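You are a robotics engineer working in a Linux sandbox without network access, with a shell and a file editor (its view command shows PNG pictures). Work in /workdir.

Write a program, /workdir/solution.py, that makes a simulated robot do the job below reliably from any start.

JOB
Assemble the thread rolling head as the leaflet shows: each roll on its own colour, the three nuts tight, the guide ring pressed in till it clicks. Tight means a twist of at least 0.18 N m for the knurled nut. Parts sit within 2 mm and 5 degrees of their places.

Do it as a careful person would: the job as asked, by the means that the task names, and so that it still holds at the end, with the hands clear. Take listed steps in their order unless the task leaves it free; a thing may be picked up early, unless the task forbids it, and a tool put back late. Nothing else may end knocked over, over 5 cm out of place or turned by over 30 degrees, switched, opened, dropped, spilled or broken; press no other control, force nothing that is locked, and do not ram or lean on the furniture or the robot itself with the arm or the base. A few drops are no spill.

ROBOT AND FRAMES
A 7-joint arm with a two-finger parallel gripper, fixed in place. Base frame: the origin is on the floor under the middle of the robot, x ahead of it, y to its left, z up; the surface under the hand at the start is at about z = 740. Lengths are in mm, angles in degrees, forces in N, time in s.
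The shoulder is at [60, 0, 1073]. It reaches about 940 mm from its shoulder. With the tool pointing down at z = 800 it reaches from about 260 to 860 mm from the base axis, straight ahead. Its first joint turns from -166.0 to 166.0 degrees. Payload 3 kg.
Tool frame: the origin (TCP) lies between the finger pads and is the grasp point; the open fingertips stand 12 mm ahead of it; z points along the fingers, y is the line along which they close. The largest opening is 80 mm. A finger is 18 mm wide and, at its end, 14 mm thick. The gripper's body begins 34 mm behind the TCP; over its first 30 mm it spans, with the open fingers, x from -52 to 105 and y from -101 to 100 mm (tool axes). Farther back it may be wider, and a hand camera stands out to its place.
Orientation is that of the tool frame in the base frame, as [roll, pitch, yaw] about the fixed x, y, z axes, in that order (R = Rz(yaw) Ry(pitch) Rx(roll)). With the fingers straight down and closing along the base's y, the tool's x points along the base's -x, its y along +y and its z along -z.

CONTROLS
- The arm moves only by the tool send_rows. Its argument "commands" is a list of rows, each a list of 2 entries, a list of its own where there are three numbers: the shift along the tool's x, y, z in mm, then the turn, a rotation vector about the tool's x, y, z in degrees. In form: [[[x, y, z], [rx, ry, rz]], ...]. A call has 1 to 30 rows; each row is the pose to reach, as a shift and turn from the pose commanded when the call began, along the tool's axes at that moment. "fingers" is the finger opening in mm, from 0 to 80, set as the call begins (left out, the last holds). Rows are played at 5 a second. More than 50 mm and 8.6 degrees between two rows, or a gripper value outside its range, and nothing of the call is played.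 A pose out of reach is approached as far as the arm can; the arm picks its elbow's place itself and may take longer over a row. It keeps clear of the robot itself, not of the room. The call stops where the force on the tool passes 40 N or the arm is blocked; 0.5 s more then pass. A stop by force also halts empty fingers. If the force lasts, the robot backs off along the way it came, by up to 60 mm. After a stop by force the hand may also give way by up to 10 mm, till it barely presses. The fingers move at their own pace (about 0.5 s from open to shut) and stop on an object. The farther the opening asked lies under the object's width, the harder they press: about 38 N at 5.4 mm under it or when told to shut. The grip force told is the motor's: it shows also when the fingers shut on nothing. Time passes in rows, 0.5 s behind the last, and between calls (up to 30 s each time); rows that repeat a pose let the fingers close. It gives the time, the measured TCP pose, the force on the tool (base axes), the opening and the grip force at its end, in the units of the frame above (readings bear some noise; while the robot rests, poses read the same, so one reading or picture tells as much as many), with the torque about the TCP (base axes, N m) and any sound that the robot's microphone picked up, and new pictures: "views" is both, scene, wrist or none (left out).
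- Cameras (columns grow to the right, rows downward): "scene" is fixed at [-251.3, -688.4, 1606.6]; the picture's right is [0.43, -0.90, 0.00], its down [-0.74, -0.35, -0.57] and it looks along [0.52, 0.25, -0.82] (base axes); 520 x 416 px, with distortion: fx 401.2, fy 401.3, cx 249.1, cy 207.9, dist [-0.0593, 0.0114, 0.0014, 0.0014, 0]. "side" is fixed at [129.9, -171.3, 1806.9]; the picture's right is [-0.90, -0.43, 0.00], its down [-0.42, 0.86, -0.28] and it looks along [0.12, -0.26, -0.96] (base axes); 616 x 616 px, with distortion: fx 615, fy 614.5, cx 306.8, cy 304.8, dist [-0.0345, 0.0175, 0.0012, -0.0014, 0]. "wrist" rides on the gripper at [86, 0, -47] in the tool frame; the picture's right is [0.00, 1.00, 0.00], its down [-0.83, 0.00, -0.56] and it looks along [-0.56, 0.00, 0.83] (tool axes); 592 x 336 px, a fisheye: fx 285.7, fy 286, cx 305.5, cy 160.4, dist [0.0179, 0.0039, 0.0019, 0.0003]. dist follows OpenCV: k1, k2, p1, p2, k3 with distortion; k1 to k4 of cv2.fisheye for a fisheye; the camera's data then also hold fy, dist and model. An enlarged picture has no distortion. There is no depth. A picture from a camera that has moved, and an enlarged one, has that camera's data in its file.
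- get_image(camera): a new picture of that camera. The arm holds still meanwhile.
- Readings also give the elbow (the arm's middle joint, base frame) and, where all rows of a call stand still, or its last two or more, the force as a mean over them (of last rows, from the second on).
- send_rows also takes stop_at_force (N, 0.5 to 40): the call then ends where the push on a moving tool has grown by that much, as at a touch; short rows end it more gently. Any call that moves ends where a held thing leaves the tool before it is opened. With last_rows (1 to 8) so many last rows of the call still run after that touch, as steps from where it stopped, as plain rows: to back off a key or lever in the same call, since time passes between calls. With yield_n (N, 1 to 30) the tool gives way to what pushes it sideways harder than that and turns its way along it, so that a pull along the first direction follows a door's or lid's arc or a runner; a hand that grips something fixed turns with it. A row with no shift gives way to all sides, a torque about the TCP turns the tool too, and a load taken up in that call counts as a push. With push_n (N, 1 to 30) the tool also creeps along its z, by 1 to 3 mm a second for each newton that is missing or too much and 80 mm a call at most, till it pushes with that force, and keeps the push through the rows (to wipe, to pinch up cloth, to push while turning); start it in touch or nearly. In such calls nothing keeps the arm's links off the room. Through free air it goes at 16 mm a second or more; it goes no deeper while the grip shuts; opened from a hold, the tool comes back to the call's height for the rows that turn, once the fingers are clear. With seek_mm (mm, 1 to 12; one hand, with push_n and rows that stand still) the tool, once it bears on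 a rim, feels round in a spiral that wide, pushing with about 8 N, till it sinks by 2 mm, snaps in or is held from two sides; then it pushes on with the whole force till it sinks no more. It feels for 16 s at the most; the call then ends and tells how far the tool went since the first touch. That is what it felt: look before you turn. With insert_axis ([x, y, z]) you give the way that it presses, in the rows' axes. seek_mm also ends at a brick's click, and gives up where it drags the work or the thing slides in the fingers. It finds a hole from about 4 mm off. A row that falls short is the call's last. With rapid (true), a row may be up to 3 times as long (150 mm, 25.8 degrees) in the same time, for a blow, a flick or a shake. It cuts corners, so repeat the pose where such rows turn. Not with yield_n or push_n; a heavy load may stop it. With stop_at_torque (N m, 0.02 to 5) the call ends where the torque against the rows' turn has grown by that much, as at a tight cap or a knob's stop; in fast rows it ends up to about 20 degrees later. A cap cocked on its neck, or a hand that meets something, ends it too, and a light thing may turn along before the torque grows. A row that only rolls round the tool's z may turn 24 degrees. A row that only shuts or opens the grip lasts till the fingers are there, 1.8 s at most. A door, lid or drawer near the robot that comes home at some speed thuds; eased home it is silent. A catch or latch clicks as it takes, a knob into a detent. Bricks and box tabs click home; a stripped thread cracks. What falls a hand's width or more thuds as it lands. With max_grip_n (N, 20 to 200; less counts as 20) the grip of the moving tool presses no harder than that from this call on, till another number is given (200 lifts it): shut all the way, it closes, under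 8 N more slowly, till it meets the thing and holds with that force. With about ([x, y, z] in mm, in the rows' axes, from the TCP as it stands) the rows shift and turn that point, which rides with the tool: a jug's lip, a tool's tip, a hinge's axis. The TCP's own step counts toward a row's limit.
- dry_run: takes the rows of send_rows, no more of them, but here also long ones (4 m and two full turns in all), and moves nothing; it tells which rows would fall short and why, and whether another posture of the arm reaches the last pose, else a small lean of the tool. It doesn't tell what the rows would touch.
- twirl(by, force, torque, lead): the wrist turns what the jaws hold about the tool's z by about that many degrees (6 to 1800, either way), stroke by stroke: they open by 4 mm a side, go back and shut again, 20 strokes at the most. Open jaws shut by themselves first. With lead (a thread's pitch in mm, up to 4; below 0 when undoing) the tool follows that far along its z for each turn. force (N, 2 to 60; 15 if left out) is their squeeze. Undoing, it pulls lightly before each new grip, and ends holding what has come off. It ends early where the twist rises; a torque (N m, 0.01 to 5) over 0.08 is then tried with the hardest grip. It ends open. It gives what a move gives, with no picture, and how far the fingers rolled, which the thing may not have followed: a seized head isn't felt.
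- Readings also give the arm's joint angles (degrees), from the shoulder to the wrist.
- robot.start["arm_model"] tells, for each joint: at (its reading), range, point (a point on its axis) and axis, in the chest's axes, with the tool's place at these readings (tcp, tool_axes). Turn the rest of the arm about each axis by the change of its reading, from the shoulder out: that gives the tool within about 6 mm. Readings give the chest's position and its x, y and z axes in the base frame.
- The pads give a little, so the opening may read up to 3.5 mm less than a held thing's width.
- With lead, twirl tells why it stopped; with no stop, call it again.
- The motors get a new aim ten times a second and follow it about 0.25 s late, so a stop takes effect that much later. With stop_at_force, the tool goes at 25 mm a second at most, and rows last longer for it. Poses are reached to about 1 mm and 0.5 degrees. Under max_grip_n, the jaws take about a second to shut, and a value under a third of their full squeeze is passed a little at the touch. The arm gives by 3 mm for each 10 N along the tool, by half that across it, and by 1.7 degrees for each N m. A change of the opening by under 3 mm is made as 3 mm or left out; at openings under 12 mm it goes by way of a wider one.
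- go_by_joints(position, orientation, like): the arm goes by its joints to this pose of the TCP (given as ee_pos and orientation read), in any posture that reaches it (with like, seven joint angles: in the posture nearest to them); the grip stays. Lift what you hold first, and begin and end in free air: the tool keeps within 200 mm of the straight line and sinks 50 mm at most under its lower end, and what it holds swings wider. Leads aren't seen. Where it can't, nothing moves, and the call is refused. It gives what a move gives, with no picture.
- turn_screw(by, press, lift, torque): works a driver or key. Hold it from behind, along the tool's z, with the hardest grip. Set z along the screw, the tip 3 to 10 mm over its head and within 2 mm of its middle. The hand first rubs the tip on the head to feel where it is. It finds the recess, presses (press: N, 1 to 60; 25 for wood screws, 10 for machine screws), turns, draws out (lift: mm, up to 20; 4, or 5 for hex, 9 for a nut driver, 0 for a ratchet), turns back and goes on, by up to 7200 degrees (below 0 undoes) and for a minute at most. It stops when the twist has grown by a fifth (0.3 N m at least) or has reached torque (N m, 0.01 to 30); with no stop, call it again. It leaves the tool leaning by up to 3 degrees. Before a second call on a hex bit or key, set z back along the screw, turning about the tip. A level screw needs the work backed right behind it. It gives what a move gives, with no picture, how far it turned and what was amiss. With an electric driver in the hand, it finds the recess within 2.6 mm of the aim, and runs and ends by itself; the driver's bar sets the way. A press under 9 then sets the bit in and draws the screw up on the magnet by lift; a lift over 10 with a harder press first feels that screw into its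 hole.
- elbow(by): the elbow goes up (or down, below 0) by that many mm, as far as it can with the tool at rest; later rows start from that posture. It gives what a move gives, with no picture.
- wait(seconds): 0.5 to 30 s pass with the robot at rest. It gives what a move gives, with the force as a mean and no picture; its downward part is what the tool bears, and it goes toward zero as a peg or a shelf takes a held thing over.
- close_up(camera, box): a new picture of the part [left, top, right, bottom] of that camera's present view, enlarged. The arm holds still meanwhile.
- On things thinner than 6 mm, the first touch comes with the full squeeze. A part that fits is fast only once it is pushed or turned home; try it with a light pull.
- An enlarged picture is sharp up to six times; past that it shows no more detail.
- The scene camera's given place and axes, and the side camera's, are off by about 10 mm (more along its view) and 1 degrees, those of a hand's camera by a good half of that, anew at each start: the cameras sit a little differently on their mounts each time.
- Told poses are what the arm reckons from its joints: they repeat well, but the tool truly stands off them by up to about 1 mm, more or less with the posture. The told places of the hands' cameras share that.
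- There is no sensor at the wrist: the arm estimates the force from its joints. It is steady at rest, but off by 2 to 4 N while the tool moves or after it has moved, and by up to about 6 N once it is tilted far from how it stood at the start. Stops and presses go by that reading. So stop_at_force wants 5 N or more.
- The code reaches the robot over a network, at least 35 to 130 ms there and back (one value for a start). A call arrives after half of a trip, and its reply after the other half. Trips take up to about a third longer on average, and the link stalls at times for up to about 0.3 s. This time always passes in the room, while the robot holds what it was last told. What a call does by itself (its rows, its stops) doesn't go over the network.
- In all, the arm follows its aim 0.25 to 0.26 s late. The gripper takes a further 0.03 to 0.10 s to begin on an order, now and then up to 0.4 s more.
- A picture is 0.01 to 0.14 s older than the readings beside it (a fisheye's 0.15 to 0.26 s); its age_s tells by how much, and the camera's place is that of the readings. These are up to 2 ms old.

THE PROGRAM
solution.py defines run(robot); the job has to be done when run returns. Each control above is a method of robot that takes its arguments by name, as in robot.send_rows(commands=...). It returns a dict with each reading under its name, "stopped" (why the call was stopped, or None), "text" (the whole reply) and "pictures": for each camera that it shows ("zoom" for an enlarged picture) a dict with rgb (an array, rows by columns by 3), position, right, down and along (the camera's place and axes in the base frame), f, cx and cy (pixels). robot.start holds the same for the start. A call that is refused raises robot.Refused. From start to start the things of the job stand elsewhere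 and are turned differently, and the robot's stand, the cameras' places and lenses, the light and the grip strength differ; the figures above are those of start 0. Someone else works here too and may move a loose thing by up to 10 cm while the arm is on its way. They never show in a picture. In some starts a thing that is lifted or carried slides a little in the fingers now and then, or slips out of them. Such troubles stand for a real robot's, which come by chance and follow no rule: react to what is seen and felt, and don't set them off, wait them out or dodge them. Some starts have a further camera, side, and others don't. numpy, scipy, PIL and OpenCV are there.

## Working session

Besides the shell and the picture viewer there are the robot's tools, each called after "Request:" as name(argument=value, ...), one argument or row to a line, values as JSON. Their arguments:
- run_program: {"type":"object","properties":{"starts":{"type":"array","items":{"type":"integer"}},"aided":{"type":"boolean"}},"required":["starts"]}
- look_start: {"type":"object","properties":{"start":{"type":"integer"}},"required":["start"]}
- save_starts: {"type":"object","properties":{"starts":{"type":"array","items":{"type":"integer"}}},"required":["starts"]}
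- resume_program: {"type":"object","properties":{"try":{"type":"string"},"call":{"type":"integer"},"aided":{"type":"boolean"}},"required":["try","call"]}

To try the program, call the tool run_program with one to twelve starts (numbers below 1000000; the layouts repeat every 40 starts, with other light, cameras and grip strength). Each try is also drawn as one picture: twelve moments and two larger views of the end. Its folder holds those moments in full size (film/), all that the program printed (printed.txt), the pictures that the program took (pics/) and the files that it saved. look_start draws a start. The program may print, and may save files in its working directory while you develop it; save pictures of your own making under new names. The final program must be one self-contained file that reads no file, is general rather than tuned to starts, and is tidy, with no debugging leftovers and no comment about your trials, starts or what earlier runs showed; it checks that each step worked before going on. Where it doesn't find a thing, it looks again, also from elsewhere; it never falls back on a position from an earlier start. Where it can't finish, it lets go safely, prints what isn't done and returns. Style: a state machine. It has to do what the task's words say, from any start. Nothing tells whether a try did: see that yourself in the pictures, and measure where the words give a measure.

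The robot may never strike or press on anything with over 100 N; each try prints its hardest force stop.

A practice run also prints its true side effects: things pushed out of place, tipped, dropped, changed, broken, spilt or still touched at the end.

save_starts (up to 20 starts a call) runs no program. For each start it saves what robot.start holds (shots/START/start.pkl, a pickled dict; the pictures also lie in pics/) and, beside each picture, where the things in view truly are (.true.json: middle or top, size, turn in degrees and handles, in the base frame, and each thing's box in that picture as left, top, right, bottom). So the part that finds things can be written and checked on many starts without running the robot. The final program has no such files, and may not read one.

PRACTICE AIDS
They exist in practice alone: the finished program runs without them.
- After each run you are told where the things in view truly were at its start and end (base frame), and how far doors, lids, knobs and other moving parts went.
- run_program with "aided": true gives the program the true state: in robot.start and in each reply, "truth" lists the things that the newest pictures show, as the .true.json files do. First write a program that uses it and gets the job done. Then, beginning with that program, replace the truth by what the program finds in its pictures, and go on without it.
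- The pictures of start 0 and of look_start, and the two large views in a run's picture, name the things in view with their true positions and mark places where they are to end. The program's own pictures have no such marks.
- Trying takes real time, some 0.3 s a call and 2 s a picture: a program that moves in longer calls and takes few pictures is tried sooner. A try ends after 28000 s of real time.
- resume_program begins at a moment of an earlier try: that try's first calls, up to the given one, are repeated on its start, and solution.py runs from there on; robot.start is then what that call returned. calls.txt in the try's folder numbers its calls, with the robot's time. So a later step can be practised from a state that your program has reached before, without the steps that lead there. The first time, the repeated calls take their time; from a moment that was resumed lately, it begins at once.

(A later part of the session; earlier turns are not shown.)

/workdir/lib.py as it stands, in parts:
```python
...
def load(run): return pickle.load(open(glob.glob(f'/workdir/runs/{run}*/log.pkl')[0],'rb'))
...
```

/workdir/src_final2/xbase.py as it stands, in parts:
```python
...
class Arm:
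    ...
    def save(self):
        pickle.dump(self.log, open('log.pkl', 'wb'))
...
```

```bash
cd /workdir && cat src/f_machine.py
```

```text
# ---------------------------------------------------------------- the job

CRUISE_HEIGHT = 195.0   # of the empty hand over the bench
CARRY_HEIGHT = 112.0    # of the hand with a part, away from the head
BERTH = 150.0           # from the head's axis, for parts that are carried past it
THREAD_PITCH = 1.25
TIGHT_TWIST = 0.24      # N m
STROKE = (165.0, -70.0)     # the headings between which the hand turns a nut
FIRM_TURN = 60.0        # the last turn on a seated nut, long enough for the fingers to slip
RIGHTING_LEAN = 22      # the lean with which a fallen part is taken, to be swung upright
STEEPEST_LEAN = 70      # the other way, with which it is then set down
LEAST_BITE = 4.5        # how far the higher finger of a banked hand has to reach below a part's top
HOOK_DEPTH = 2.0        # how far a fingertip's corner dips into a part's bore, to draw the part nearer
PATIENCE = 100          # states to pass through for one part; a setback counts as several
HEADINGS = np.arange(-90, 181, 10)
FAVOURITES = (20, 130, -70)     # headings for a first try and for further ones
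LEANS = (0, -10, 10, -20, 16, RIGHTING_LEAN, -25, 26, -30, 32, -35, -40, -47, -54)


@dataclass(eq=False)
class Step:
    """One part to fit: where it is to end, and the level at which it first meets the head."""
    kind: Kind
    seat: np.ndarray
    mouth: float


def leaflet_steps(body):
    def steps(kinds, circle, first, foot, mouth):
        return [Step(kind, body @ pose(polar(circle, first + 120 * i, foot)), body[2, 3] + mouth)
                for i, kind in enumerate(kinds)]

    spindle_top = SPINDLE.height - SEAT_DEPTH
    plate_top = SLEEVE.height + PLATE_THICKNESS
    boss_top = SLEEVE.height + PLATE.height
    return (steps(3 * [SPINDLE], SEAT_CIRCLE, 0, -SEAT_DEPTH, 0)
            + steps(3 * [BUSH], SEAT_CIRCLE, 0, 0, spindle_top)
            + steps(ROLLS, SEAT_CIRCLE, 0, 0, spindle_top)
            + steps(3 * [SLEEVE], STUD_CIRCLE, 60, 0, STUD_LENGTH)
            + steps([PLATE], 0, 0, SLEEVE.height, STUD_LENGTH)
            + steps(3 * [NUT], STUD_CIRCLE, 60, plate_top, STUD_LENGTH)
            + steps([RING], 0, 0, boss_top - RING.shoulder + 0.3, boss_top))


def ways_past(centre, start, goal):
    """Level ways from start to goal, as places close together: round the centre on either side, or else straight."""
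    first, last = bearing(start - centre), bearing(goal - centre)
    leave, enter = (np.degrees(np.arccos(min(BERTH / apart(end, centre), 0.87))) for end in (start, goal))
    sweeps = sorted((wrap(last - first), wrap(last - first) - 360 * np.sign(wrap(last - first))), key=abs)
    arcs = []
    if leave + enter < abs(sweeps[0]) and min(apart(start, centre), apart(goal, centre)) > SEAT_CIRCLE / 2:
        arcs = [centre + polar(BERTH, first + np.sign(sweep) * np.linspace(leave, abs(sweep) - enter, 12))
                for sweep in sweeps if abs(sweep) < 250]
    for arc in arcs + [()]:
        corners = np.array([start, *arc, goal]) * [1, 1, 0]
        marks = along_way(corners)
        steps = np.linspace(0, marks[-1], int(marks[-1] / 25) + 2)
        yield np.array([np.interp(steps, marks, column) for column in corners.T]).T


@dataclass
class Grasp:
    """A way to take a part: by its wall near the top, or a fallen one by its two ends."""
    part: Part
    heading: float
    lean: float = 0.0
    bank: float = 0.0
    cost: float = 0.0
    by_ends: bool = False
    ahead: float = 0.0      # how far the fingers stand off the part's middle, along the heading

    @cached_property
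    def tool(self):
        part, kind = self.part, self.part.kind
        place = part.middle if self.by_ends else apply(part.frame, (kind.height - kind.grip_depth / 2) * Z)
        tips = max(part.top - kind.grip_depth if part.upright or self.by_ends else place[2] - 12, part.bottom + 1.5)
        cos, sin, _ = polar(1, abs(self.lean))
        tool = hand_pose(np.r_[place[:2], tips + FINGERTIP * cos + 9 * sin], self.heading, self.lean, self.bank)
        return shifted(tool, polar(self.ahead, azimuth(place) + self.heading))

    @cached_property
    def span(self):
        """The least opening at which the fingers pass the part."""
        if not self.part.lying:
            cos, sin, _ = polar(1, abs(self.bank))
            return (self.part.kind.width + 2 * FINGERTIP * sin) / cos
        return 2 * abs(apply(np.linalg.inv(self.tool), self.part.outline)[:, 1]).max()

    def onto(self, part):
        """The same grasp for the part as it has been measured anew."""
        spin = wrap(bearing(part.frame[:3, 2]) - bearing(self.part.frame[:3, 2])) if part.lying else 0
        return replace(self, part=part, heading=self.heading + spin)

    def hold(self, tool):
        """The part's frame in the tool's, once the pads have turned it square to themselves."""
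        part = Part(self.part.kind, np.linalg.inv(tool) @ self.part.frame)
        axis = part.frame[:3, 2]
        spin = Rotation.align_vectors(axis * (Y if self.by_ends else X + Z), axis)[0].as_matrix()
        part = Part(part.kind, swung(part.frame, spin, part.middle - (part.middle @ axis) * axis))
        return shifted(part.frame, -part.middle * Y)


def grasps(part):
    """The ways to take the part; the more that remains to be done after one, the more it costs."""
    if part.lying:
        away = bearing(part.frame[:3, 2]) - azimuth(part.middle)
        other_way = Grasp(part, away, cost=25) if part.kind.collar else Grasp(part.end_for_end(), away)
        square = [Grasp(part, away + 180), other_way]
        if abs(part.tilt - 90) < 16:
            square += [Grasp(part, away + side, cost=60 + abs(ahead), by_ends=True, ahead=ahead)
                       for side in (-90, 90) for ahead in (0, -4, 4, -8, 8)]
        ways = [replace(way, heading=wrap(way.heading + skew - 45) + 45, cost=way.cost + 2 * abs(skew))
                for way in square for skew in (0, -12, 12, -24, 24)]
    else:
        ways = [Grasp(part, heading) for heading in HEADINGS]
    ideal = 0 if part.upright else RIGHTING_LEAN
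    for bank in (0, 6, -6, 12, -12, 18, -18):
        if not part.lying and part.kind.grip_depth - polar(part.kind.radius, abs(bank))[1] < LEAST_BITE:
            break
        for lean in sorted(LEANS, key=lambda lean: abs(lean - ideal)):
            detour = (8 if part.upright else 25) * bool(lean != ideal or bank) + abs(lean - ideal) / 3 + abs(bank)
            if part.lying and part.tilt - lean - STEEPEST_LEAN > part.kind.steady_tilt:
                detour += 15
            yield from (replace(way, lean=lean, bank=bank, cost=way.cost + detour)
                        for way in ways if -100 <= way.heading <= 190)


def hooking_pose(part, heading, lean, bank):
    """The tool pose at which the lowest corner of the shut fingertips dips into the middle of the part's top."""
    axes = hand_axes(azimuth(part.middle) + heading, lean, bank)
    tips = np.vstack(finger_points(0)) @ axes.T
    return pose(np.r_[part.middle[:2], part.top - HOOK_DEPTH] - tips[tips[:, 2].argmin()], axes)


class Assembly:
    """The state machine: each state is a method that gives the next state, or None at the end."""

    def __init__(self, robot):
        self.robot = robot
        self.arm = Arm(robot)
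        self.overviews = self.overview_pictures()
        self.body = self.bench = None
        self.steps = leaflet_steps(np.eye(4))
        self.doubts = []        # places at which a part could not be taken
        self.part = None        # the part that the hand is after, or holds
        self.held = None        # its frame in the tool's, while it is held
        self.grasp = None       # the way to take it
        self.hook = None        # the hand's heading, lean and bank for drawing it nearer instead
        self.opening = 80.0
        self.yaw = self.short = 0   # see plan_fit
        self.begin_step()

    def begin_step(self):
        self.patience = PATIENCE
        self.setbacks = 0
        self.placed = False     # whether the part was felt to go into its place
        self.thread = NUT.rest  # how far a nut still stands over its seat
        self.tight = False

    @property
    def step(self):
        return self.steps[0]

    def run(self):
        state = self.find_head
        while state:
            self.patience -= 1
            try:
                state = state() if self.patience > 0 else self.give_up()
            except (Trouble, ValueError, self.robot.Refused) as trouble:
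                print(f"{state.__name__}: {trouble}")
                self.setbacks += 1
                self.patience -= 4
                state = self.recover if self.steps else self.give_up
        if self.steps:
            print("Not done; still to be fitted:", ", ".join(step.kind.name for step in self.steps))
        else:
            print("The head is assembled.")

    # ------------------------------------------------------------ getting about

    def travel(self, goal, **options):
        """Goes to the goal over the top of everything on the bench."""
        def waypoint(tool, z):
            radius = apart(tool[:3, 3], SHOULDER)
            inward = polar(np.clip(radius, 360, 740) - radius, azimuth(tool[:3, 3]))
            return shifted(at_height(tool, max(z, tool[2, 3])), inward)

        if self.held is None:
            self.arm.unwind()
        for z in BENCH_Z + CRUISE_HEIGHT + np.arange(0, 150, 30):
            route = [at_height(self.arm.aim, max(z, self.arm.aim[2, 3])), waypoint(self.arm.aim, z),
                     waypoint(goal, z), at_height(goal, max(z, goal[2, 3]))]
            poses = [tool for leg in zip(route, route[1:]) for tool in between(*leg)]
            if not self.bench or min(self.bench.leaflet_gap(apply(tool, HAND)).min() for tool in poses) > 15:
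                break
        self.arm.move(*route, goal, **options)

    def convey(self, goal):
        """Takes the held part to the goal: low over the bench and not across the head, where the way is clear."""
        bench, start, centre = self.bench, self.arm.aim, self.body[:3, 3]
        load = np.vstack([HAND, *finger_points(self.arm.width), Part(self.part.kind, self.held).outline])
        hang = max(tool[2, 3] - apply(tool, load)[:, 2].min() for tool in (start, goal))
        low, high = bench.z + CARRY_HEIGHT, centre[2] + STUD_LENGTH + 25 + hang
        for way in ways_past(centre, start[:3, 3], goal[:3, 3]):
            marks = along_way(way)
            to_head = abs(marks[:, None] - marks[apart(way, centre) < BERTH - 20]).min(1, initial=np.inf)
            way[:, 2] = low + (high - low) * ramp(to_head, 130, 10)
            ends = at_height(start, max(way[0, 2], start[2, 3])), at_height(goal, max(way[-1, 2], goal[2, 3]))
            if all(reachable(tool) and bench.gap(apply(tool, load)).min() > 12 and bench.room(tool, 0)[1] > 12
                   for tool in between(*ends, way[1:-1])):
                print("  convey", round(marks[-1]), round(apart(start[:3, 3], goal[:3, 3])))
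                return self.arm.move(*ends, goal, via=way[1:-1])
        print("  convey high")
        return self.travel(goal)

    def rise(self):
        """Goes straight up to the height of travel, or as far as the arm can."""
        with suppress(OutOfReach):
            self.arm.move(at_height(self.arm.aim, max(self.arm.aim[2, 3], BENCH_Z + CRUISE_HEIGHT)))

    def look_at(self, target, heading, span, half, leans=(-20, -10, 0, 10, -30)):
        """A picture of the target with the first of the leans that is in reach, or None."""
        for lean in leans:
            tool = viewing_pose(target, heading, lean, span)
            if reachable(tool) and not (self.bench and self.bench.room(tool, 80)[1] < 20):
                with suppress(OutOfReach):
                    self.travel(tool, fingers=80)
                    return self.arm.look(target, half)
        return None

    # ------------------------------------------------------------ getting to know the bench

    def overview_pictures(self):
        """The fixed cameras' pictures; after these, new ones with the arm elsewhere."""
        yield from (View(picture) for name, picture in self.robot.start["pictures"].items() if name != "wrist")
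        for around in (0, -45, -90, 45, 90):
            yield self.look_at(SHOULDER * [1, 1, 0] + polar(560, around, BENCH_Z), 0, 480, 165)
            yield View(self.robot.get_image(camera="scene")["pictures"]["scene"])

    def find_head(self):
        for view in filter(None, self.overviews):
            self.body = find_body(view, BENCH_Z + FACE_HEIGHT, (-500, -1000), (1000, 1000))
            if self.body is not None:
                return self.calibrate
        return self.give_up

    def calibrate(self):
        """Measures the head's pose and the hand camera's mount from views of the coloured seats."""
        sightings = []
        for heading, lean, span in ((0, -20, 300), (0, -30, 200), (-90, -10, 190), (0, 5, 200), (100, -10, 190),
                                    (50, -20, 200), (-45, 0, 200), (150, 0, 200)):
            centre = self.body[:3, 3]
            view = self.look_at(centre, heading, span, 130 if span > 250 else 100, (lean,))
            body = view and find_body(view, centre[2], centre - 110, centre + 110)
            if body is not None:
                self.body = body
                pixels = [seat_pixel(view, apply(body, polar(SEAT_CIRCLE, 120 * i)), colour)
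                          for i, colour in enumerate(COLOURS)]
                if all(pixel is not None for pixel in pixels):
                    sightings.append((view, self.arm.tool, np.array(pixels)))
            elif view and not sightings:
                break
            if len(sightings) == 5:
                break
        if len(sightings) < 3:
            raise Trouble("the coloured seats are not seen well")
        mount, body, misfit = solve_mount(sightings, self.body)
        print("  calibration", len(sightings), round(misfit, 2), body[:3, 3].round(1))
        if misfit > 2:
            raise Trouble("the views of the seats disagree")
        self.arm.mount, self.body = mount, body
        self.bench = Bench(body)
        self.steps = leaflet_steps(body)
        return self.survey

    def bench_views(self, rounds):
        """Pictures that cover the bench; each further round takes them from other sides."""
        lookouts = ([(-25, across, 0) for across in (345, 115, -115, -345)],
                    [(70, across, 60) for across in (-460, -230, 0, 230, 460)],
                    [(-110, across, -60) for across in (520, 300, 0, -300, -520)])
        for forward, across, aside in (lookout for index in rounds for lookout in lookouts[index]):
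            target = apply(self.body, [forward, across, -FACE_HEIGHT])
            heading = wrap(bearing(self.body[:3, 0]) + 180 - azimuth(target) + aside)
            view = self.look_at(target, np.clip(heading, -90, 150), 430, 160)
            if view:
                yield view

    def survey(self):
        """Maps the bench, until the leaflet and all the parts are seen."""
< truncated lines 291-474 >
...lf.bench)
        if plan is None:
            return self.make_room
        grasp, self.opening = plan
        print("  grasp", round(grasp.heading), grasp.lean, grasp.bank, self.opening)
        self.travel(at_height(grasp.tool, grasp.part.top + FINGERTIP + 40), fingers=self.opening)
        self.measure_part(grasp.part)
        self.grasp = grasp.onto(self.part)
        return self.grip if min(self.bench.room(self.grasp.tool, self.opening, self.part)) > -0.5 else self.approach

    def grip(self):
        arm, part, tool = self.arm, self.part, self.grasp.tool
        arm.move(at_height(tool, part.top + FINGERTIP + 12))
        if arm.lower(arm.aim[2, 3] - tool[2, 3], 10, 4):
            raise Trouble("the fingers met something")
        arm.fingers(0)
        if not arm.grips(part.kind.height if self.grasp.by_ends else part.kind.width):
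            raise Trouble(f"the fingers do not hold the {part.kind.name}")
        self.held = self.grasp.hold(arm.tool)
        self.bench.forget(part)
        return self.carry if self.ready_to_fit() else self.relay

    def holding(self):
        return self.held is not None and self.arm.shut and self.arm.width > 9

    def ready_to_fit(self):
        """Whether the held part is the one that is needed, and stands upright under an upright hand."""
        return self.part.kind is self.step.kind and angle_between(self.held[:3, 2], -Z) < 5

    def plan_lean(self):
        """The lean and the tool's height that set the held part down most nearly upright, and its tilt at rest."""
        options = []
        hand = np.vstack([HAND, *finger_points(self.opening)])
        for lean in sorted(range(-STEEPEST_LEAN, 41), key=abs):
            tool = pose(np.zeros(3), hand_axes(0, lean))
            part = Part(self.part.kind, tool @ self.held)
            drop = max(part.bottom - apply(tool, hand)[:, 2].min() + 1.5, 0)
            rest = 90 * round(part.tilt / 90)
            rank = drop > 3.5 or abs(part.tilt - rest) > part.kind.steady_tilt, rest, round(abs(part.tilt - rest))
            options.append((rank, lean, drop - part.bottom, rest))
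        return min(options, key=lambda option: option[0])[1:]

    def plan_place(self):
        """The tool's pose for putting the held part on an open place nearby, best one where it is easy to take."""
        def roomy(tool):
            return (reachable(tool) and reachable(at_height(tool, BENCH_Z + CRUISE_HEIGHT))
                    and min(bench.room(tool, self.opening)) > 12)

        bench, kind, makeshift = self.bench, self.part.kind, []
        lean, height, tilt = self.plan_lean()
        waiting = [] if kind is self.step.kind else self.at_hand()
        for spot in sorted(bench.open_places(kind.extent, self.arm.tool[:3, 3]),
                           key=lambda spot: any(apart(spot, part.middle) < 170 + kind.extent for part in waiting)):
            for tool in filter(roomy, (hand_pose(spot + height * Z, heading, lean) for heading in (0, 40, -40))):
                part = Part(kind, tool @ self.held)
                part = Part(kind, resting(kind, np.r_[part.middle[:2], bench.z], tilt, bearing(part.frame[:3, 2])))
                if any(roomy(grasp.tool) for grasp in grasps(part) if not grasp.cost):
                    return tool
                makeshift.append(tool)
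        if not makeshift:
            raise Trouble("there is no free place on the bench")
        return makeshift[0]

    def set_down(self):
        """Puts the held part down; gives the place on the bench under it."""
        arm, tool = self.arm, self.plan_place()
        print("  set down", round(angle_between(tool[:3, 2], -Z)), tool[:3, 3].round(), round(heading_of(tool)))
        self.convey(shifted(tool, 20 * Z))
        arm.lower(20.5, 7, 1.5)
        place = at_height(tool @ self.held, self.bench.z)[:3, 3]
        self.held = None
        arm.release(self.opening)
        arm.move(shifted(arm.aim, 45 * Z))
        return place

    def relay(self):
        """Sets down a part that was in the way, or that the upright hand could not take as it lay."""
        place = self.set_down()
        self.part = Part(self.part.kind, pose(place), checked=self.part.upright)
        self.bench.enter(self.part)
        if self.part.kind is not self.step.kind:
            return self.choose
        return self.approach if self.part.checked else self.search

    # ------------------------------------------------------------ fitting

    def seated_tool(self, yaw):
        """The tool pose at which the held part sits in its place, turned there by yaw."""
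        return self.step.seat @ pose(np.zeros(3), turn(Z, yaw)) @ np.linalg.inv(self.held)

    def plan_fit(self):
        """Chooses the turn of the part in its place, and how far short of it the fingers have to let go."""
        kind, favourite = self.part.kind, FAVOURITES[self.setbacks % len(FAVOURITES)]
        best = -np.inf
        for yaw in range(0, 360, 120 if kind is PLATE else 5):
            tool = self.seated_tool(yaw)
            heading = heading_of(tool)
            if not (-100 <= heading <= 190 and reachable(tool)):
                continue
            for short in range(0, 20, 2):
                fingers, hand = self.bench.room(shifted(tool, short * Z), kind.width + 5)
                merit = min(fingers, 6) + min(hand, 15) / 3 - short - abs(heading - favourite) / 60
                if kind is PLATE or fingers > 1 and hand > 5:
                    if merit > best:
                        best, self.yaw, self.short = merit, yaw, short
                    break
        if best == -np.inf:
            raise Trouble(f"there is no room to fit the {kind.name}")

    def over_seat(self, height, heading):
        """The upright hand over the part's place, at this height over the body's face."""
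        return hand_pose(np.r_[self.step.seat[:2, 3], self.body[2, 3] + height], heading)

    def over_mouth(self, gap):
        return shifted(self.seated_tool(self.yaw), (self.step.mouth + gap - self.step.seat[2, 3]) * Z)

    def carry(self):
        self.plan_fit()
        self.convey(self.over_mouth(self.body[2, 3] + STUD_LENGTH + 25 - self.step.mouth))
        return self.align

    def measure_hold(self):
        """Looks how the part lies in the fingers now."""
        arm, kind = self.arm, self.part.kind
        if not self.holding():
            raise Trouble(f"the {kind.name} has slipped out")
        frame = arm.tool @ self.held
        edges = Edges(arm.look(frame[:3, 3], 165 if kind is PLATE else 100 if kind.radius > 15 else 75))
        match, found = edges.fit_held(kind, frame, arm.tool)
        self.report(edges, kind, frame, found, match)
        if match < 0.2:
            raise Trouble(f"the {kind.name} is not seen in the fingers")
        self.held = np.linalg.inv(arm.tool) @ found

    def align(self):
        self.measure_hold()
        self.plan_fit()
        self.arm.move(self.over_mouth(15), self.over_mouth(3))
        return self.insert

    def insert(self):
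        """Lowers the part into its place, feeling for the way in where it stops short."""
        arm, kind = self.arm, self.part.kind
        stop = self.seated_tool(self.yaw)[2, 3] + self.short + kind.rest
        arm.clicked = False
        arm.lower(arm.tool[2, 3] - stop + (0 if self.short else 1.5), 8)
        print("  left", round(arm.tool[2, 3] - stop, 1), arm.reply["force"], "short", self.short)
        if self.holding() and arm.tool[2, 3] - stop > 1.5:
            arm.feel_in(4, 10)
            print("  seek left", round(arm.tool[2, 3] - stop, 1), arm.reply["force"], arm.reply["text"].split("\n")[-1])
        if self.holding() and arm.tool[2, 3] > (stop + self.over_mouth(0)[2, 3]) / 2:
            raise Trouble(f"the {kind.name} does not go in")
        self.placed, self.held = self.holding() and arm.tool[2, 3] - stop < 1.6, None
        arm.release(kind.width + 4)
        return self.tighten if kind is NUT else self.withdraw

    def withdraw(self):
        self.arm.move(at_height(self.arm.aim, self.body[2, 3] + 100))
        return self.press if self.step.kind is RING and not self.arm.clicked else self.check

    def regrip_nut(self, height):
        """Takes the nut anew, at this height over its seat, with the wrist wound back for a stroke."""
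        arm = self.arm
        place = apply(self.step.seat, (height + NUT.height - NUT.grip_depth + FINGERTIP) * Z)
        stopped = arm.play(3 * [arm.aim] + [hand_pose(place, heading_of(arm.aim))], fingers=NUT.width + 8)
        if stopped or arm.roll(heading_of(arm.aim) - STROKE[0] - 8, 23) or arm.roll(8, 8):
            raise Trouble("the hand met something at the nut")
        arm.fingers(0)
        if not arm.grips(NUT.width):
            raise Trouble("the nut is not on its stud")

    def turn_nut(self, degrees, pace, **options):
        """Turns the nut, following its thread; gives the reason for a stop and the angle turned."""
        before = heading_of(self.arm.aim)
        stopped = self.arm.roll(degrees, pace, np.clip(self.thread, 0, THREAD_PITCH * degrees / 360), **options)
        turned = before - heading_of(self.arm.aim)
        self.thread -= THREAD_PITCH * turned / 360
        print("  stroke", round(turned), round(self.thread, 2), self.arm.reply["moment"], self.arm.reply["force"], self.arm.width, stopped and stopped[:90])
        return stopped, turned

    def tighten(self):
        """Runs the nut down; it is tight once the twist is met at once and the fingers have slipped on it."""
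        stroke = STROKE[0] - STROKE[1]
        while self.thread > -3:
            self.regrip_nut(max(self.thread, 0))
            if self.thread > 0.5 + THREAD_PITCH * stroke / 360:
                self.turn_nut(stroke, 23, stop_at_torque=1.5 * TIGHT_TWIST)
            else:
                stopped, turned = self.turn_nut(stroke - FIRM_TURN, 8, stop_at_torque=TIGHT_TWIST)
                _, slipped = self.turn_nut(FIRM_TURN, 3)
                self.tight = bool(stopped) and turned < 45 and slipped > FIRM_TURN / 2 and self.thread < 0
                if self.tight:
                    self.arm.fingers(NUT.width + 8)
                    return self.withdraw
            self.patience -= 1
            if self.patience < 0:
                break
        raise Trouble("the nut does not get tight")

    def press(self):
        """Presses the ring home with the fingertips, harder and harder until it clicks."""
        arm = self.arm
        over = apply(self.step.seat, (RING.height + FINGERTIP + 14) * Z)
        arm.move(hand_pose(over, heading_of(arm.aim)), fingers=16)
        if not arm.lower(17, 7, 1.5):
            raise Trouble("the ring is not in the plate")
        contact = arm.aim
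        for squeeze in np.arange(6, 24, 1.5):
            stopped = arm.play([halfway(arm.aim, shifted(contact, -squeeze * Z), share) for share in (0.33, 0.67, 1)])
            print("  press", round(arm.tool[2, 3] - over[2] + 14, 1), arm.reply["force"], arm.clicked)
            if stopped or arm.clicked or np.linalg.norm(arm.reply["force"]) > 36:
                break
        arm.move(shifted(contact, 10 * Z), at_height(contact, self.body[2, 3] + 100))
        arm.fingers(60)
        if not arm.clicked:
            raise Trouble("the ring does not click")
        return self.check

    def height_in_place(self):
        """How far the part stands over its seat, or None where it is not seen there."""
        kind, seat = self.step.kind, self.step.seat
        view = self.arm.look(apply(seat, kind.height * Z), 130 if kind is PLATE else 70)
        self.bench.hide_above(view, seat[2, 3] + kind.height)
        match, found = Edges(view).fit_seated(kind, seat)
        print(f"  check {match:.2f}", (found[:3, 3] - seat[:3, 3]).round(1))
        return found[2, 3] - seat[2, 3] if match > 0.4 else None

    def check(self):
        """Looks whether the part is in its place, from a second side if need be."""
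        arm, step = self.arm, self.step
        height = self.height_in_place()
        if height is None or abs(height) > 2.5:
            arm.move(self.over_seat(115, 110 if heading_of(arm.aim) < 50 else -10), fingers=80)
            height = self.height_in_place()
        if height is None and not self.placed:
            print(f"check: the {step.kind.name} is not in its place")
            self.thread = NUT.rest
            return self.search
        height = height or 0.0
        self.part = Part(step.kind, shifted(step.seat, height * Z))
        if step.kind is RING and not arm.clicked:
            return self.press
        if step.kind is NUT and (height > 2.5 or not self.tight):
            self.thread = max(self.thread, min(height, NUT.rest))
            return self.resume_nut
        if height > 2.5:
            print(f"check: the {step.kind.name} stands {height:.0f} mm too high")
            self.placed = False
            self.bench.enter(self.part)
            return self.approach
        self.bench.fitted.append(Part(step.kind, step.seat))
        self.steps.pop(0)
        self.begin_step()
        return self.choose if self.steps else self.finish

    def resume_nut(self):
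        """Goes back to a nut that stands on its stud but is not yet tight."""
        arm = self.arm
        grasp = Grasp(Part(NUT, shifted(self.step.seat, max(self.thread, 0) * Z)), heading_of(arm.aim))
        arm.move(shifted(grasp.tool, 15 * Z), fingers=NUT.width + 8)
        if arm.lower(15, 10, 4):
            raise Trouble("the fingers met something")
        return self.tighten

    # ------------------------------------------------------------ setbacks and endings

    def let_go(self):
        """Opens the fingers a little if they are shut, and rises clear."""
        if self.arm.shut:
            self.arm.fingers(self.arm.width + 8)
        self.held = None
        self.rise()

    def recover(self):
        """Gets the hand clear after a setback and decides how to go on."""
        if self.bench is None:
            return self.find_head
        if self.holding():
            self.rise()
            self.arm.unwind()
            return self.carry if self.ready_to_fit() and self.setbacks % 2 else self.relay
        at_seat = apart(self.arm.tool[:3, 3], self.step.seat[:3, 3]) < 25
        self.let_go()
        if self.part in self.bench.loose:
            self.doubts.append(self.part.middle)
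            self.bench.forget(self.part)
        if at_seat:
            self.travel(self.over_seat(100, heading_of(self.arm.aim)), fingers=60)
            return self.check
        return self.search

    def give_up(self):
        """Puts down what the hand holds and gets it clear."""
        with suppress(Trouble, self.robot.Refused):
            if self.holding():
                self.set_down()
        with suppress(Trouble, self.robot.Refused):
            self.let_go()

    def finish(self):
        self.rise()


def run(robot):
    Assembly(robot).run()
```

```bash
cd /workdir && sed -n 288,478p src/f_machine.py
```

```text
    def survey(self):
        """Maps the bench, until the leaflet and all the parts are seen."""
        views = []
        for index in range(3):
            views += self.bench_views([index])
            for view in views:
                self.bench.map_ground(view)
            mapped = self.bench.map_fixtures()
            for view in views:
                self.bench.observe(view)
            if mapped and not any(self.missing(kind, self.bench.loose) for kind in KINDS):
                break
        self.bench.loose = [replace(part, checked=True) for part in self.bench.loose]
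        self.bench.map_clutter()
        print("  survey", index, mapped, len(self.bench.loose))
        return self.choose

    def doubt(self, part):
        return sum(apart(part.middle, place) < 10 for place in self.doubts)

    def missing(self, kind, parts):
        """Whether the parts hold fewer of this kind than are still needed."""
        return sum(part.kind is kind for part in parts) < sum(step.kind is kind for step in self.steps)

    def at_hand(self):
        """The parts that would do for the present step."""
        return [part for part in self.bench.loose if part.kind is self.step.kind and part.checked]

    def views_round(self, place, headings, half, span=280):
        views = (self.look_at(place, heading, span, half, (0, -10, -20, 10, -30)) for heading in headings)
        return filter(None, views)

    def inspect(self, place):
        """Looks from three sides whether the part that is needed is at this place on the bench."""
        views = list(islice(self.views_round(place, (0, 75, -75, 35, -35, 150), 100), 3))
        for view in views:
            self.bench.hide_above(view, self.bench.z + BASE_HEIGHT)
        self.take_note(views, [place], 16, 0.4)

    def take_note(self, views, places, reach, least_match):
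        """Enters the needed part if the views show it round these places."""
        part = views and locate(self.step.kind, views, places, reach, self.bench.admits)
        if part and part.sureness > least_match:
            self.bench.enter(replace(part, frame=shifted(part.frame, max(self.bench.z - part.bottom, 0) * Z)))

    # Each scan pauses after every piece of its work, so that the search can end as soon as the part is found.

    def scan_nearby(self, place):
        for view in self.views_round(place, np.roll((0, 120, -80), self.setbacks), 160, 330):
            yield self.bench.observe(view, self.step.kind)

    def scan_head(self):
        views, headings = [], np.array([-90, 0, 90, 180]) + 20 * (self.setbacks % 3 - 1)
        for view in self.views_round(self.body[:3, 3] - 40 * Z, headings, 140):
            views.append(view)
            self.bench.observe(deepcopy(view), self.step.kind)
        for level, places in self.bench.ledges():
            yield
            self.take_note([self.bench.hide_above(deepcopy(view), level) for view in views], places, 22, 0.5)
        yield

    def scan_clutter(self):
        for top in self.bench.clutter:
            places = np.unique(np.round(top / [44, 44, 1]) * [44, 44, 1], axis=0)
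            if len(places) < 16:
                yield self.take_note(list(self.views_round(top.mean(0), (0, 75, -75), 130)), places, 22, 0.5)

    def scan_bench(self, rounds):
        for view in self.bench_views(rounds):
            yield self.bench.observe(view, self.step.kind)

    def search(self):
        """Looks for a part that is not where it was thought to be: under the hand, on the head, all over the bench."""
        kind, place, inspected = self.step.kind, at_height(self.arm.tool, self.bench.z)[:3, 3], []
        scans = [self.scan_nearby(place), self.scan_head()][::-1 if apart(place, self.body[:3, 3]) < BERTH - 20 else 1]
        for _ in chain([None], *scans, self.scan_bench([0]), self.scan_clutter(), self.scan_bench([1, 2])):
            guesses = [part for part in self.bench.loose if part.kind is kind and not part.checked]
            for guess in sorted(guesses, key=lambda part: -part.sureness):
                self.bench.forget(guess)
                if self.missing(kind, self.at_hand()) and not any(apart(guess.middle, seen) < 12 for seen in inspected):
                    inspected.append(guess.middle)
                    self.inspect(guess.frame[:3, 3])
            if not self.missing(kind, self.at_hand()):
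                return self.choose
        if self.at_hand():
            return self.choose
        self.patience -= PATIENCE // 3
        raise Trouble(f"no {kind.name} is seen")

    # ------------------------------------------------------------ picking up

    def choose(self):
        if not self.at_hand():
            return self.search
        self.part = min(self.at_hand(),
                        key=lambda part: (self.doubt(part), not part.upright, apart(part.middle, self.body[:3, 3])))
        return self.approach

    def plan_grasp(self, bench):
        """The cheapest grasp, and the opening for it, that leaves room round the hand; or None."""
        best, plan = -np.inf, None
        retry = self.doubt(self.part) % len(FAVOURITES)
        for grasp in grasps(self.part):
            if 46 - grasp.cost < best or not all(reachable(shifted(grasp.tool, rise * Z)) for rise in (0, 100, 170)):
                continue
            for slack in (16, 9, 5):
                opening = grasp.span + slack
                if opening > 80 or bench.height_over(grasp.tool, opening) < 0:
                    continue
                fingers, hand = bench.room(grasp.tool, opening, self.part)
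                merit = (3 * min(fingers, 6) + min(hand, 20) - 20 * max(5 - hand, 0) + slack / 2 - grasp.cost
                         - abs(grasp.heading - FAVOURITES[retry]) / (12 if retry else 60))
                if fingers > 0.5 and hand > 2 and merit > best:
                    best, plan = merit, (grasp, opening)
        return plan

    def plan_hook(self, bench):
        """The heading, lean and bank that leave the most room round the hand while it hooks the part."""
        def shortfall(attitude):
            tool = hooking_pose(self.part, *attitude)
            fingers, hand = bench.room(tool, 0)
            stretch = np.linalg.norm(wrist_at(tool) - SHOULDER)
            return -min(LONGEST_SPAN - stretch, bench.height_over(tool, 0) + 1, fingers, hand - 1)

        best = min((differential_evolution(shortfall, [HEADINGS[[0, -1]], *tilts], maxiter=40, polish=False, seed=0)
                    for tilts in product([(-40, -14), (14, 40)], repeat=2)), key=lambda result: result.fun)
        print("  hook", best.x.round(1), round(best.fun, 1))
        if best.fun > 1:
            raise Trouble(f"there is no room to take the {self.part.kind.name}")
        return best.x

    def make_room(self):
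        """Moves off the loose part that is most in the way, or draws near a part that no grasp would reach."""
        cleared = self.bench.cleared()
        plan = self.plan_grasp(cleared)
        if plan:
            tool, opening = plan[0].tool, plan[1]
        else:
            self.hook = self.plan_hook(cleared)
            tool, opening = hooking_pose(self.part, *self.hook), 0
        hand = apply(tool, np.vstack([HAND, *finger_points(opening)]))
        gaps = {part: part_gap(hand, part).min() for part in self.bench.loose if part is not self.part}
        self.patience -= 3
        if not plan and min(gaps.values(), default=np.inf) > 20:
            return self.draw_near
        self.part = min(gaps, key=gaps.get)
        return self.approach

    def draw_near(self):
        """Hooks the part with a corner of the shut fingertips and draws it a little way toward the hand."""
        arm, kind = self.arm, self.part.kind
        self.travel(shifted(hooking_pose(self.part, *self.hook), 45 * Z), fingers=80)
        self.measure_part(self.part)
        tool = hooking_pose(self.part, *self.hook)
        tug = (kind.bore + 10) * unit(-tool[:3, 2] * [1, 1, 0])
        arm.move(shifted(tool, 25 * Z), fingers=0)
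        arm.move(shifted(tool, 10 * Z))
        arm.lower(12, 5, 1)
        stopped = arm.play([shifted(arm.aim, share * tug) for share in np.linspace(0.2, 1, 5)], stop_at_force=12)
        print("  tug", stopped, (arm.tool - tool)[:3, 3].round(1), self.part.middle.round(1))
        arm.move(shifted(arm.aim, 45 * Z))
        arm.fingers(80)
        self.measure_part(Part(kind, shifted(self.part.frame, tug / 2)))
        return self.approach

    def measure_part(self, part):
        """Looks from close by where the part is, given where it is thought to be."""
        bench, kind = self.bench, part.kind
        view = self.arm.look(part.middle, 165 if kind is PLATE else 130)
        edges = Edges(view)
        if part.upright:
            match, frame = edges.fit_standing(kind, part.frame)
        else:
            spins = (turn(Z, angle) for angle in range(-12, 13, 4))
            match, frame = edges.fit_fallen(kind, [swung(part.frame, spin, part.middle) for spin in spins])
        print(f"  near {match:.2f}", (frame - part.frame)[:2, 3].round(1), round(part.tilt))
        if match < (0.3 if part.upright else 0.24):
            raise Trouble(f"the {kind.name} is not where it was")
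        bench.forget(self.part)
        bench.observe(view)
        self.part = Part(kind, frame)
        bench.enter(self.part)

    def approach(self):
        """Goes over the part and fits the grasp to where it is seen."""
        plan = self.plan_grasp(self.bench)
        if plan is None:
            return self.make_room
        grasp, self.opening = plan
        print("  grasp", round(grasp.heading), grasp.lean, grasp.bank, self.opening)
```

```bash
cd /workdir && sed -n 175,280p runs/044_start400/calls.txt | tr '\n' ';'; echo; ls runs/044_start400/pics | grep png | tr '\n' ' '
```

```text
175 340.8 s close_up;176 342.6 s send_rows;177 343.6 s send_rows;178 347.9 s send_rows;179 351.3 s go_by_joints;180 353.6 s send_rows;181 353.7 s close_up;182 358.6 s send_rows;183 360.4 s send_rows;184 360.4 s close_up;185 365.3 s send_rows;186 365.4 s close_up;187 368.5 s send_rows;188 368.5 s close_up;189 371.4 s send_rows;190 371.5 s close_up;191 374.3 s send_rows;192 374.3 s close_up;193 378.9 s send_rows;194 378.9 s close_up;195 383.3 s send_rows;196 383.4 s close_up;197 388.7 s send_rows;198 388.7 s close_up;199 389.9 s send_rows;200 392.1 s send_rows;201 393.0 s send_rows;202 397.4 s send_rows;203 397.4 s close_up;204 401.1 s send_rows;205 406.6 s send_rows;206 407.4 s send_rows;207 408.3 s send_rows;208 409.7 s send_rows;209 409.7 s close_up;210 414.6 s send_rows;211 415.9 s send_rows;212 416.0 s close_up;213 417.3 s send_rows;214 419.4 s send_rows;215 420.4 s send_rows;216 426.3 s send_rows;217 426.4 s close_up;218 430.0 s send_rows;219 435.6 s send_rows;220 436.3 s send_rows;221 437.2 s send_rows;222 438.6 s send_rows;223 438.6 s close_up;224 459.5 s send_rows;225 459.6 s close_up;226 460.7 s send_rows;227 461.6 s send_rows;228 462.9 s send_rows;229 464.4 s send_rows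;230 465.6 s send_rows;231 466.9 s send_rows;232 467.0 s close_up;233 491.7 s send_rows;234 493.2 s send_rows;235 493.2 s close_up;236 494.4 s send_rows;237 495.3 s send_rows;238 497.1 s send_rows;239 498.6 s send_rows;240 503.2 s send_rows;241 506.7 s send_rows;242 506.8 s close_up;243 511.4 s send_rows;244 511.5 s close_up;245 513.9 s send_rows;246 513.9 s close_up;247 515.5 s send_rows;248 516.4 s send_rows;249 517.6 s send_rows;250 521.2 s go_by_joints;251 525.2 s send_rows;252 525.2 s close_up;253 529.8 s send_rows;254 532.9 s send_rows;255 533.0 s close_up;256 535.1 s send_rows;257 536.0 s send_rows;258 540.0 s send_rows;259 542.9 s go_by_joints;260 545.5 s send_rows;261 545.5 s close_up;262 549.7 s send_rows;263 549.7 s close_up;264 554.4 s send_rows;265 557.4 s send_rows;266 557.5 s close_up;267 563.6 s send_rows;268 568.2 s send_rows;269 569.9 s send_rows;270 570.0 s close_up;271 574.8 s send_rows;272 579.4 s send_rows;273 581.1 s send_rows;274 581.2 s close_up;275 582.8 s send_rows;276 583.8 s send_rows;277 588.3 s send_rows;278 591.7 s go_by_joints;279 594.0 s send_rows;280 594.0 s close_up;
000_scene.png 000_side.png 000_wrist.png 002_zoom.png 005_zoom.png 009_zoom.png 013_zoom.png 017_zoom.png 019_zoom.png 022_zoom.png 024_zoom.png 027_zoom.png 030_zoom.png 036_zoom.png 043_zoom.png 046_zoom.png 052_zoom.png 059_zoom.png 063_zoom.png 069_zoom.png 075_zoom.png 079_zoom.png 088_zoom.png 095_zoom.png 102_zoom.png 108_zoom.png 115_zoom.png 117_zoom.png 123_zoom.png 130_zoom.png 132_zoom.png 138_zoom.png 145_zoom.png 152_zoom.png 159_zoom.png 165_zoom.png 172_zoom.png 178_zoom.png 183_zoom.png 186_zoom.png 197_zoom.png 199_zoom.png 201_zoom.png 203_zoom.png 208_zoom.png 215_zoom.png 218_zoom.png 220_zoom.png 222_zoom.png 225_zoom.png 227_zoom.png 229_zoom.png 231_zoom.png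 233_zoom.png 239_zoom.png 245_zoom.png 249_zoom.png 254_zoom.png 261_zoom.png 263_zoom.png 271_zoom.png 275_zoom.png 282_zoom.png 284_zoom.png 286_zoom.png 293_zoom.png 296_zoom.png 303_zoom.png 305_zoom.png 308_zoom.png 312_zoom.png 317_zoom.png 323_zoom.png 325_zoom.png 327_zoom.png 332_zoom.png 339_zoom.png 344_zoom.png 351_zoom.png 354_zoom.png 362_zoom.png 365_zoom.png 372_zoom.png 375_zoom.png 382_zoom.png 384_zoom.png 391_zoom.png 394_zoom.png 401_zoom.png 403_zoom.png 410_zoom.png 414_zoom.png 416_zoom.png 423_zoom.png 426_zoom.png 433_zoom.png 439_zoom.png 447_zoom.png 453_zoom.png 460_zoom.png 467_zoom.png 474_zoom.png # Notes (dev only)
```

```bash
cd /workdir && cat > sheet.py <<'EOF'
import sys,glob,os,json
from PIL import Image, ImageDraw
run,a,b=sys.argv[1],int(sys.argv[2]),int(sys.argv[3])
fs=[f for f in sorted(glob.glob(f'runs/{run}/pics/*_zoom.png')) if a<=int(os.path.basename(f)[:3])<=b]
W=6;s=260
im=Image.new('RGB',(W*s,((len(fs)+W-1)//W)*s))
for i,f in enumerate(fs):
    p=Image.open(f).convert('RGB');p.thumbnail((s,s))
    d=ImageDraw.Draw(p);j=json.load(open(f[:-4]+'.json'))
    d.text((3,3),os.path.basename(f)[:3]+' '+str([round(x) for x in j.get('position',[0,0,0])]),fill=(255,255,0))
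    im.paste(p,((i%W)*s,(i//W)*s))
im.save('sheet.png');print(len(fs))
EOF
python3 sheet.py 044_start400 178 286
```

```text
28
```

View /workdir/sheet.png

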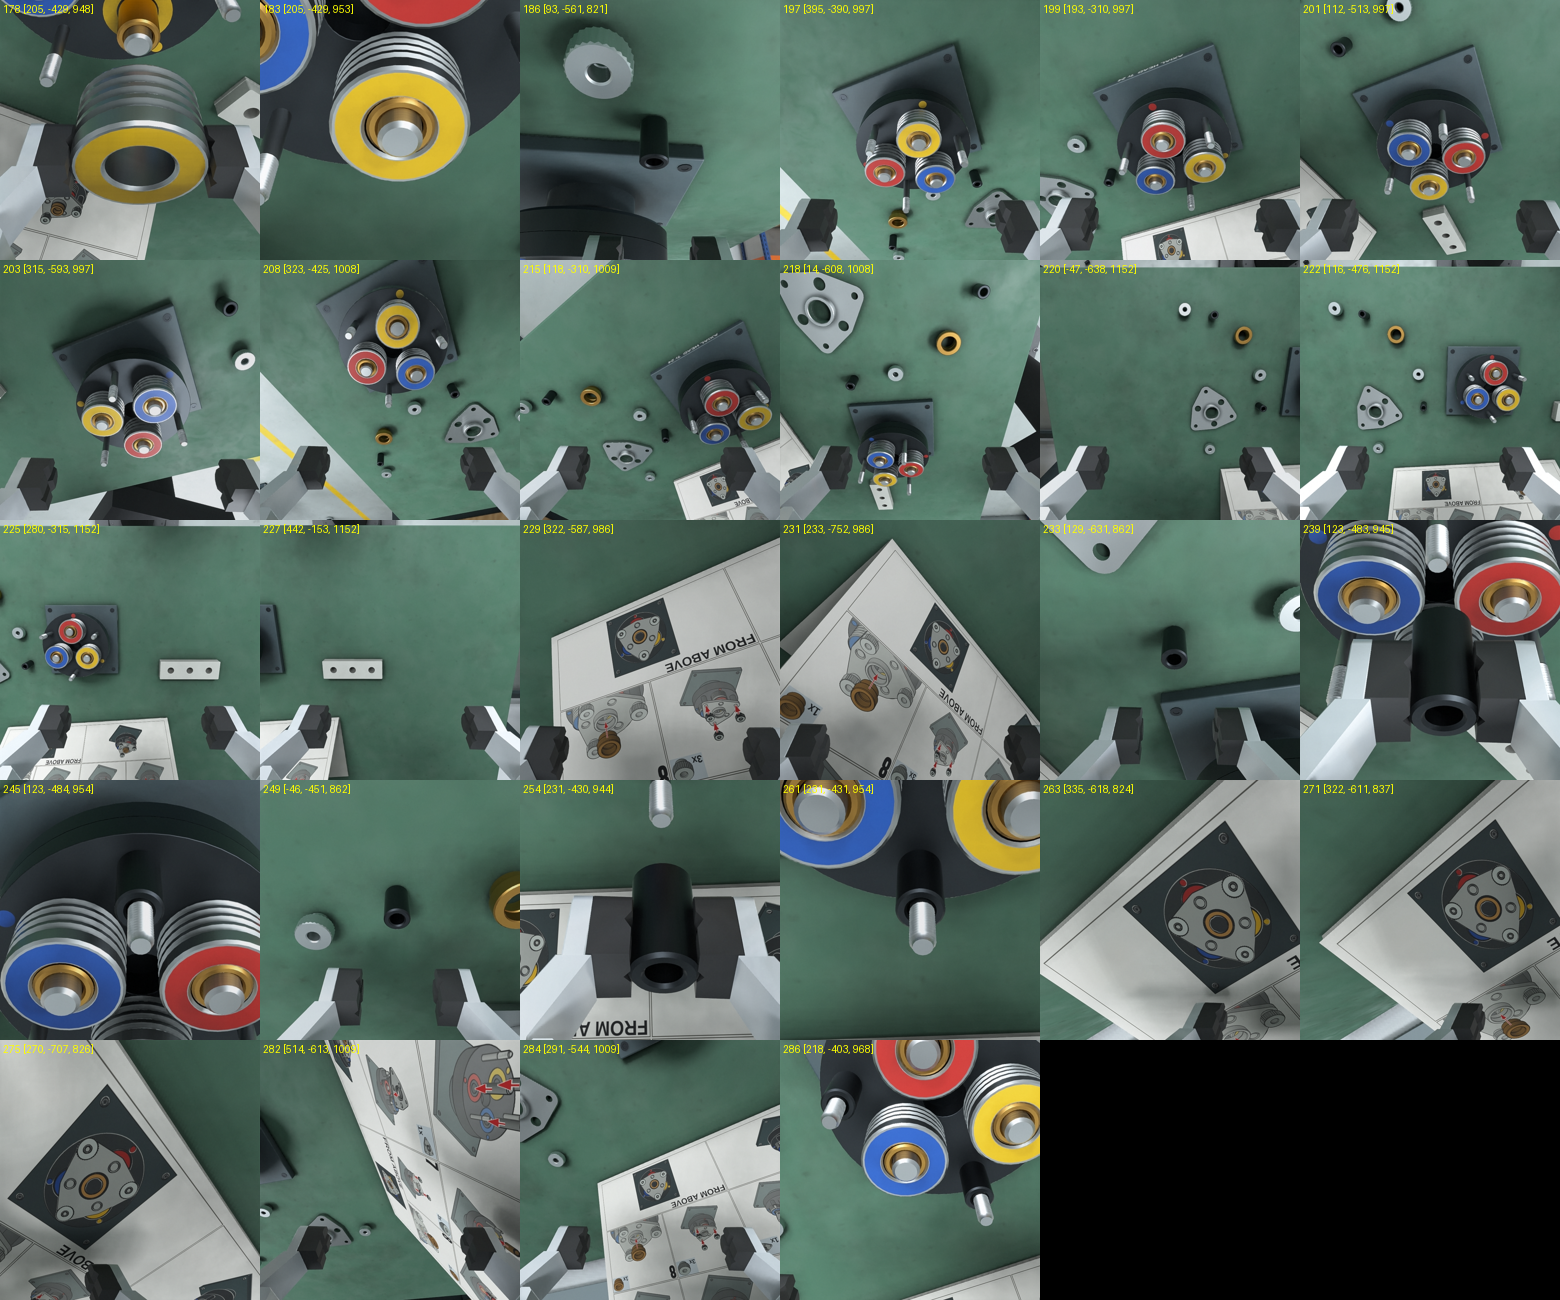

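```bash
cd /workdir && python3 sheet.py 044_start400 287 480
```

```text
37
```

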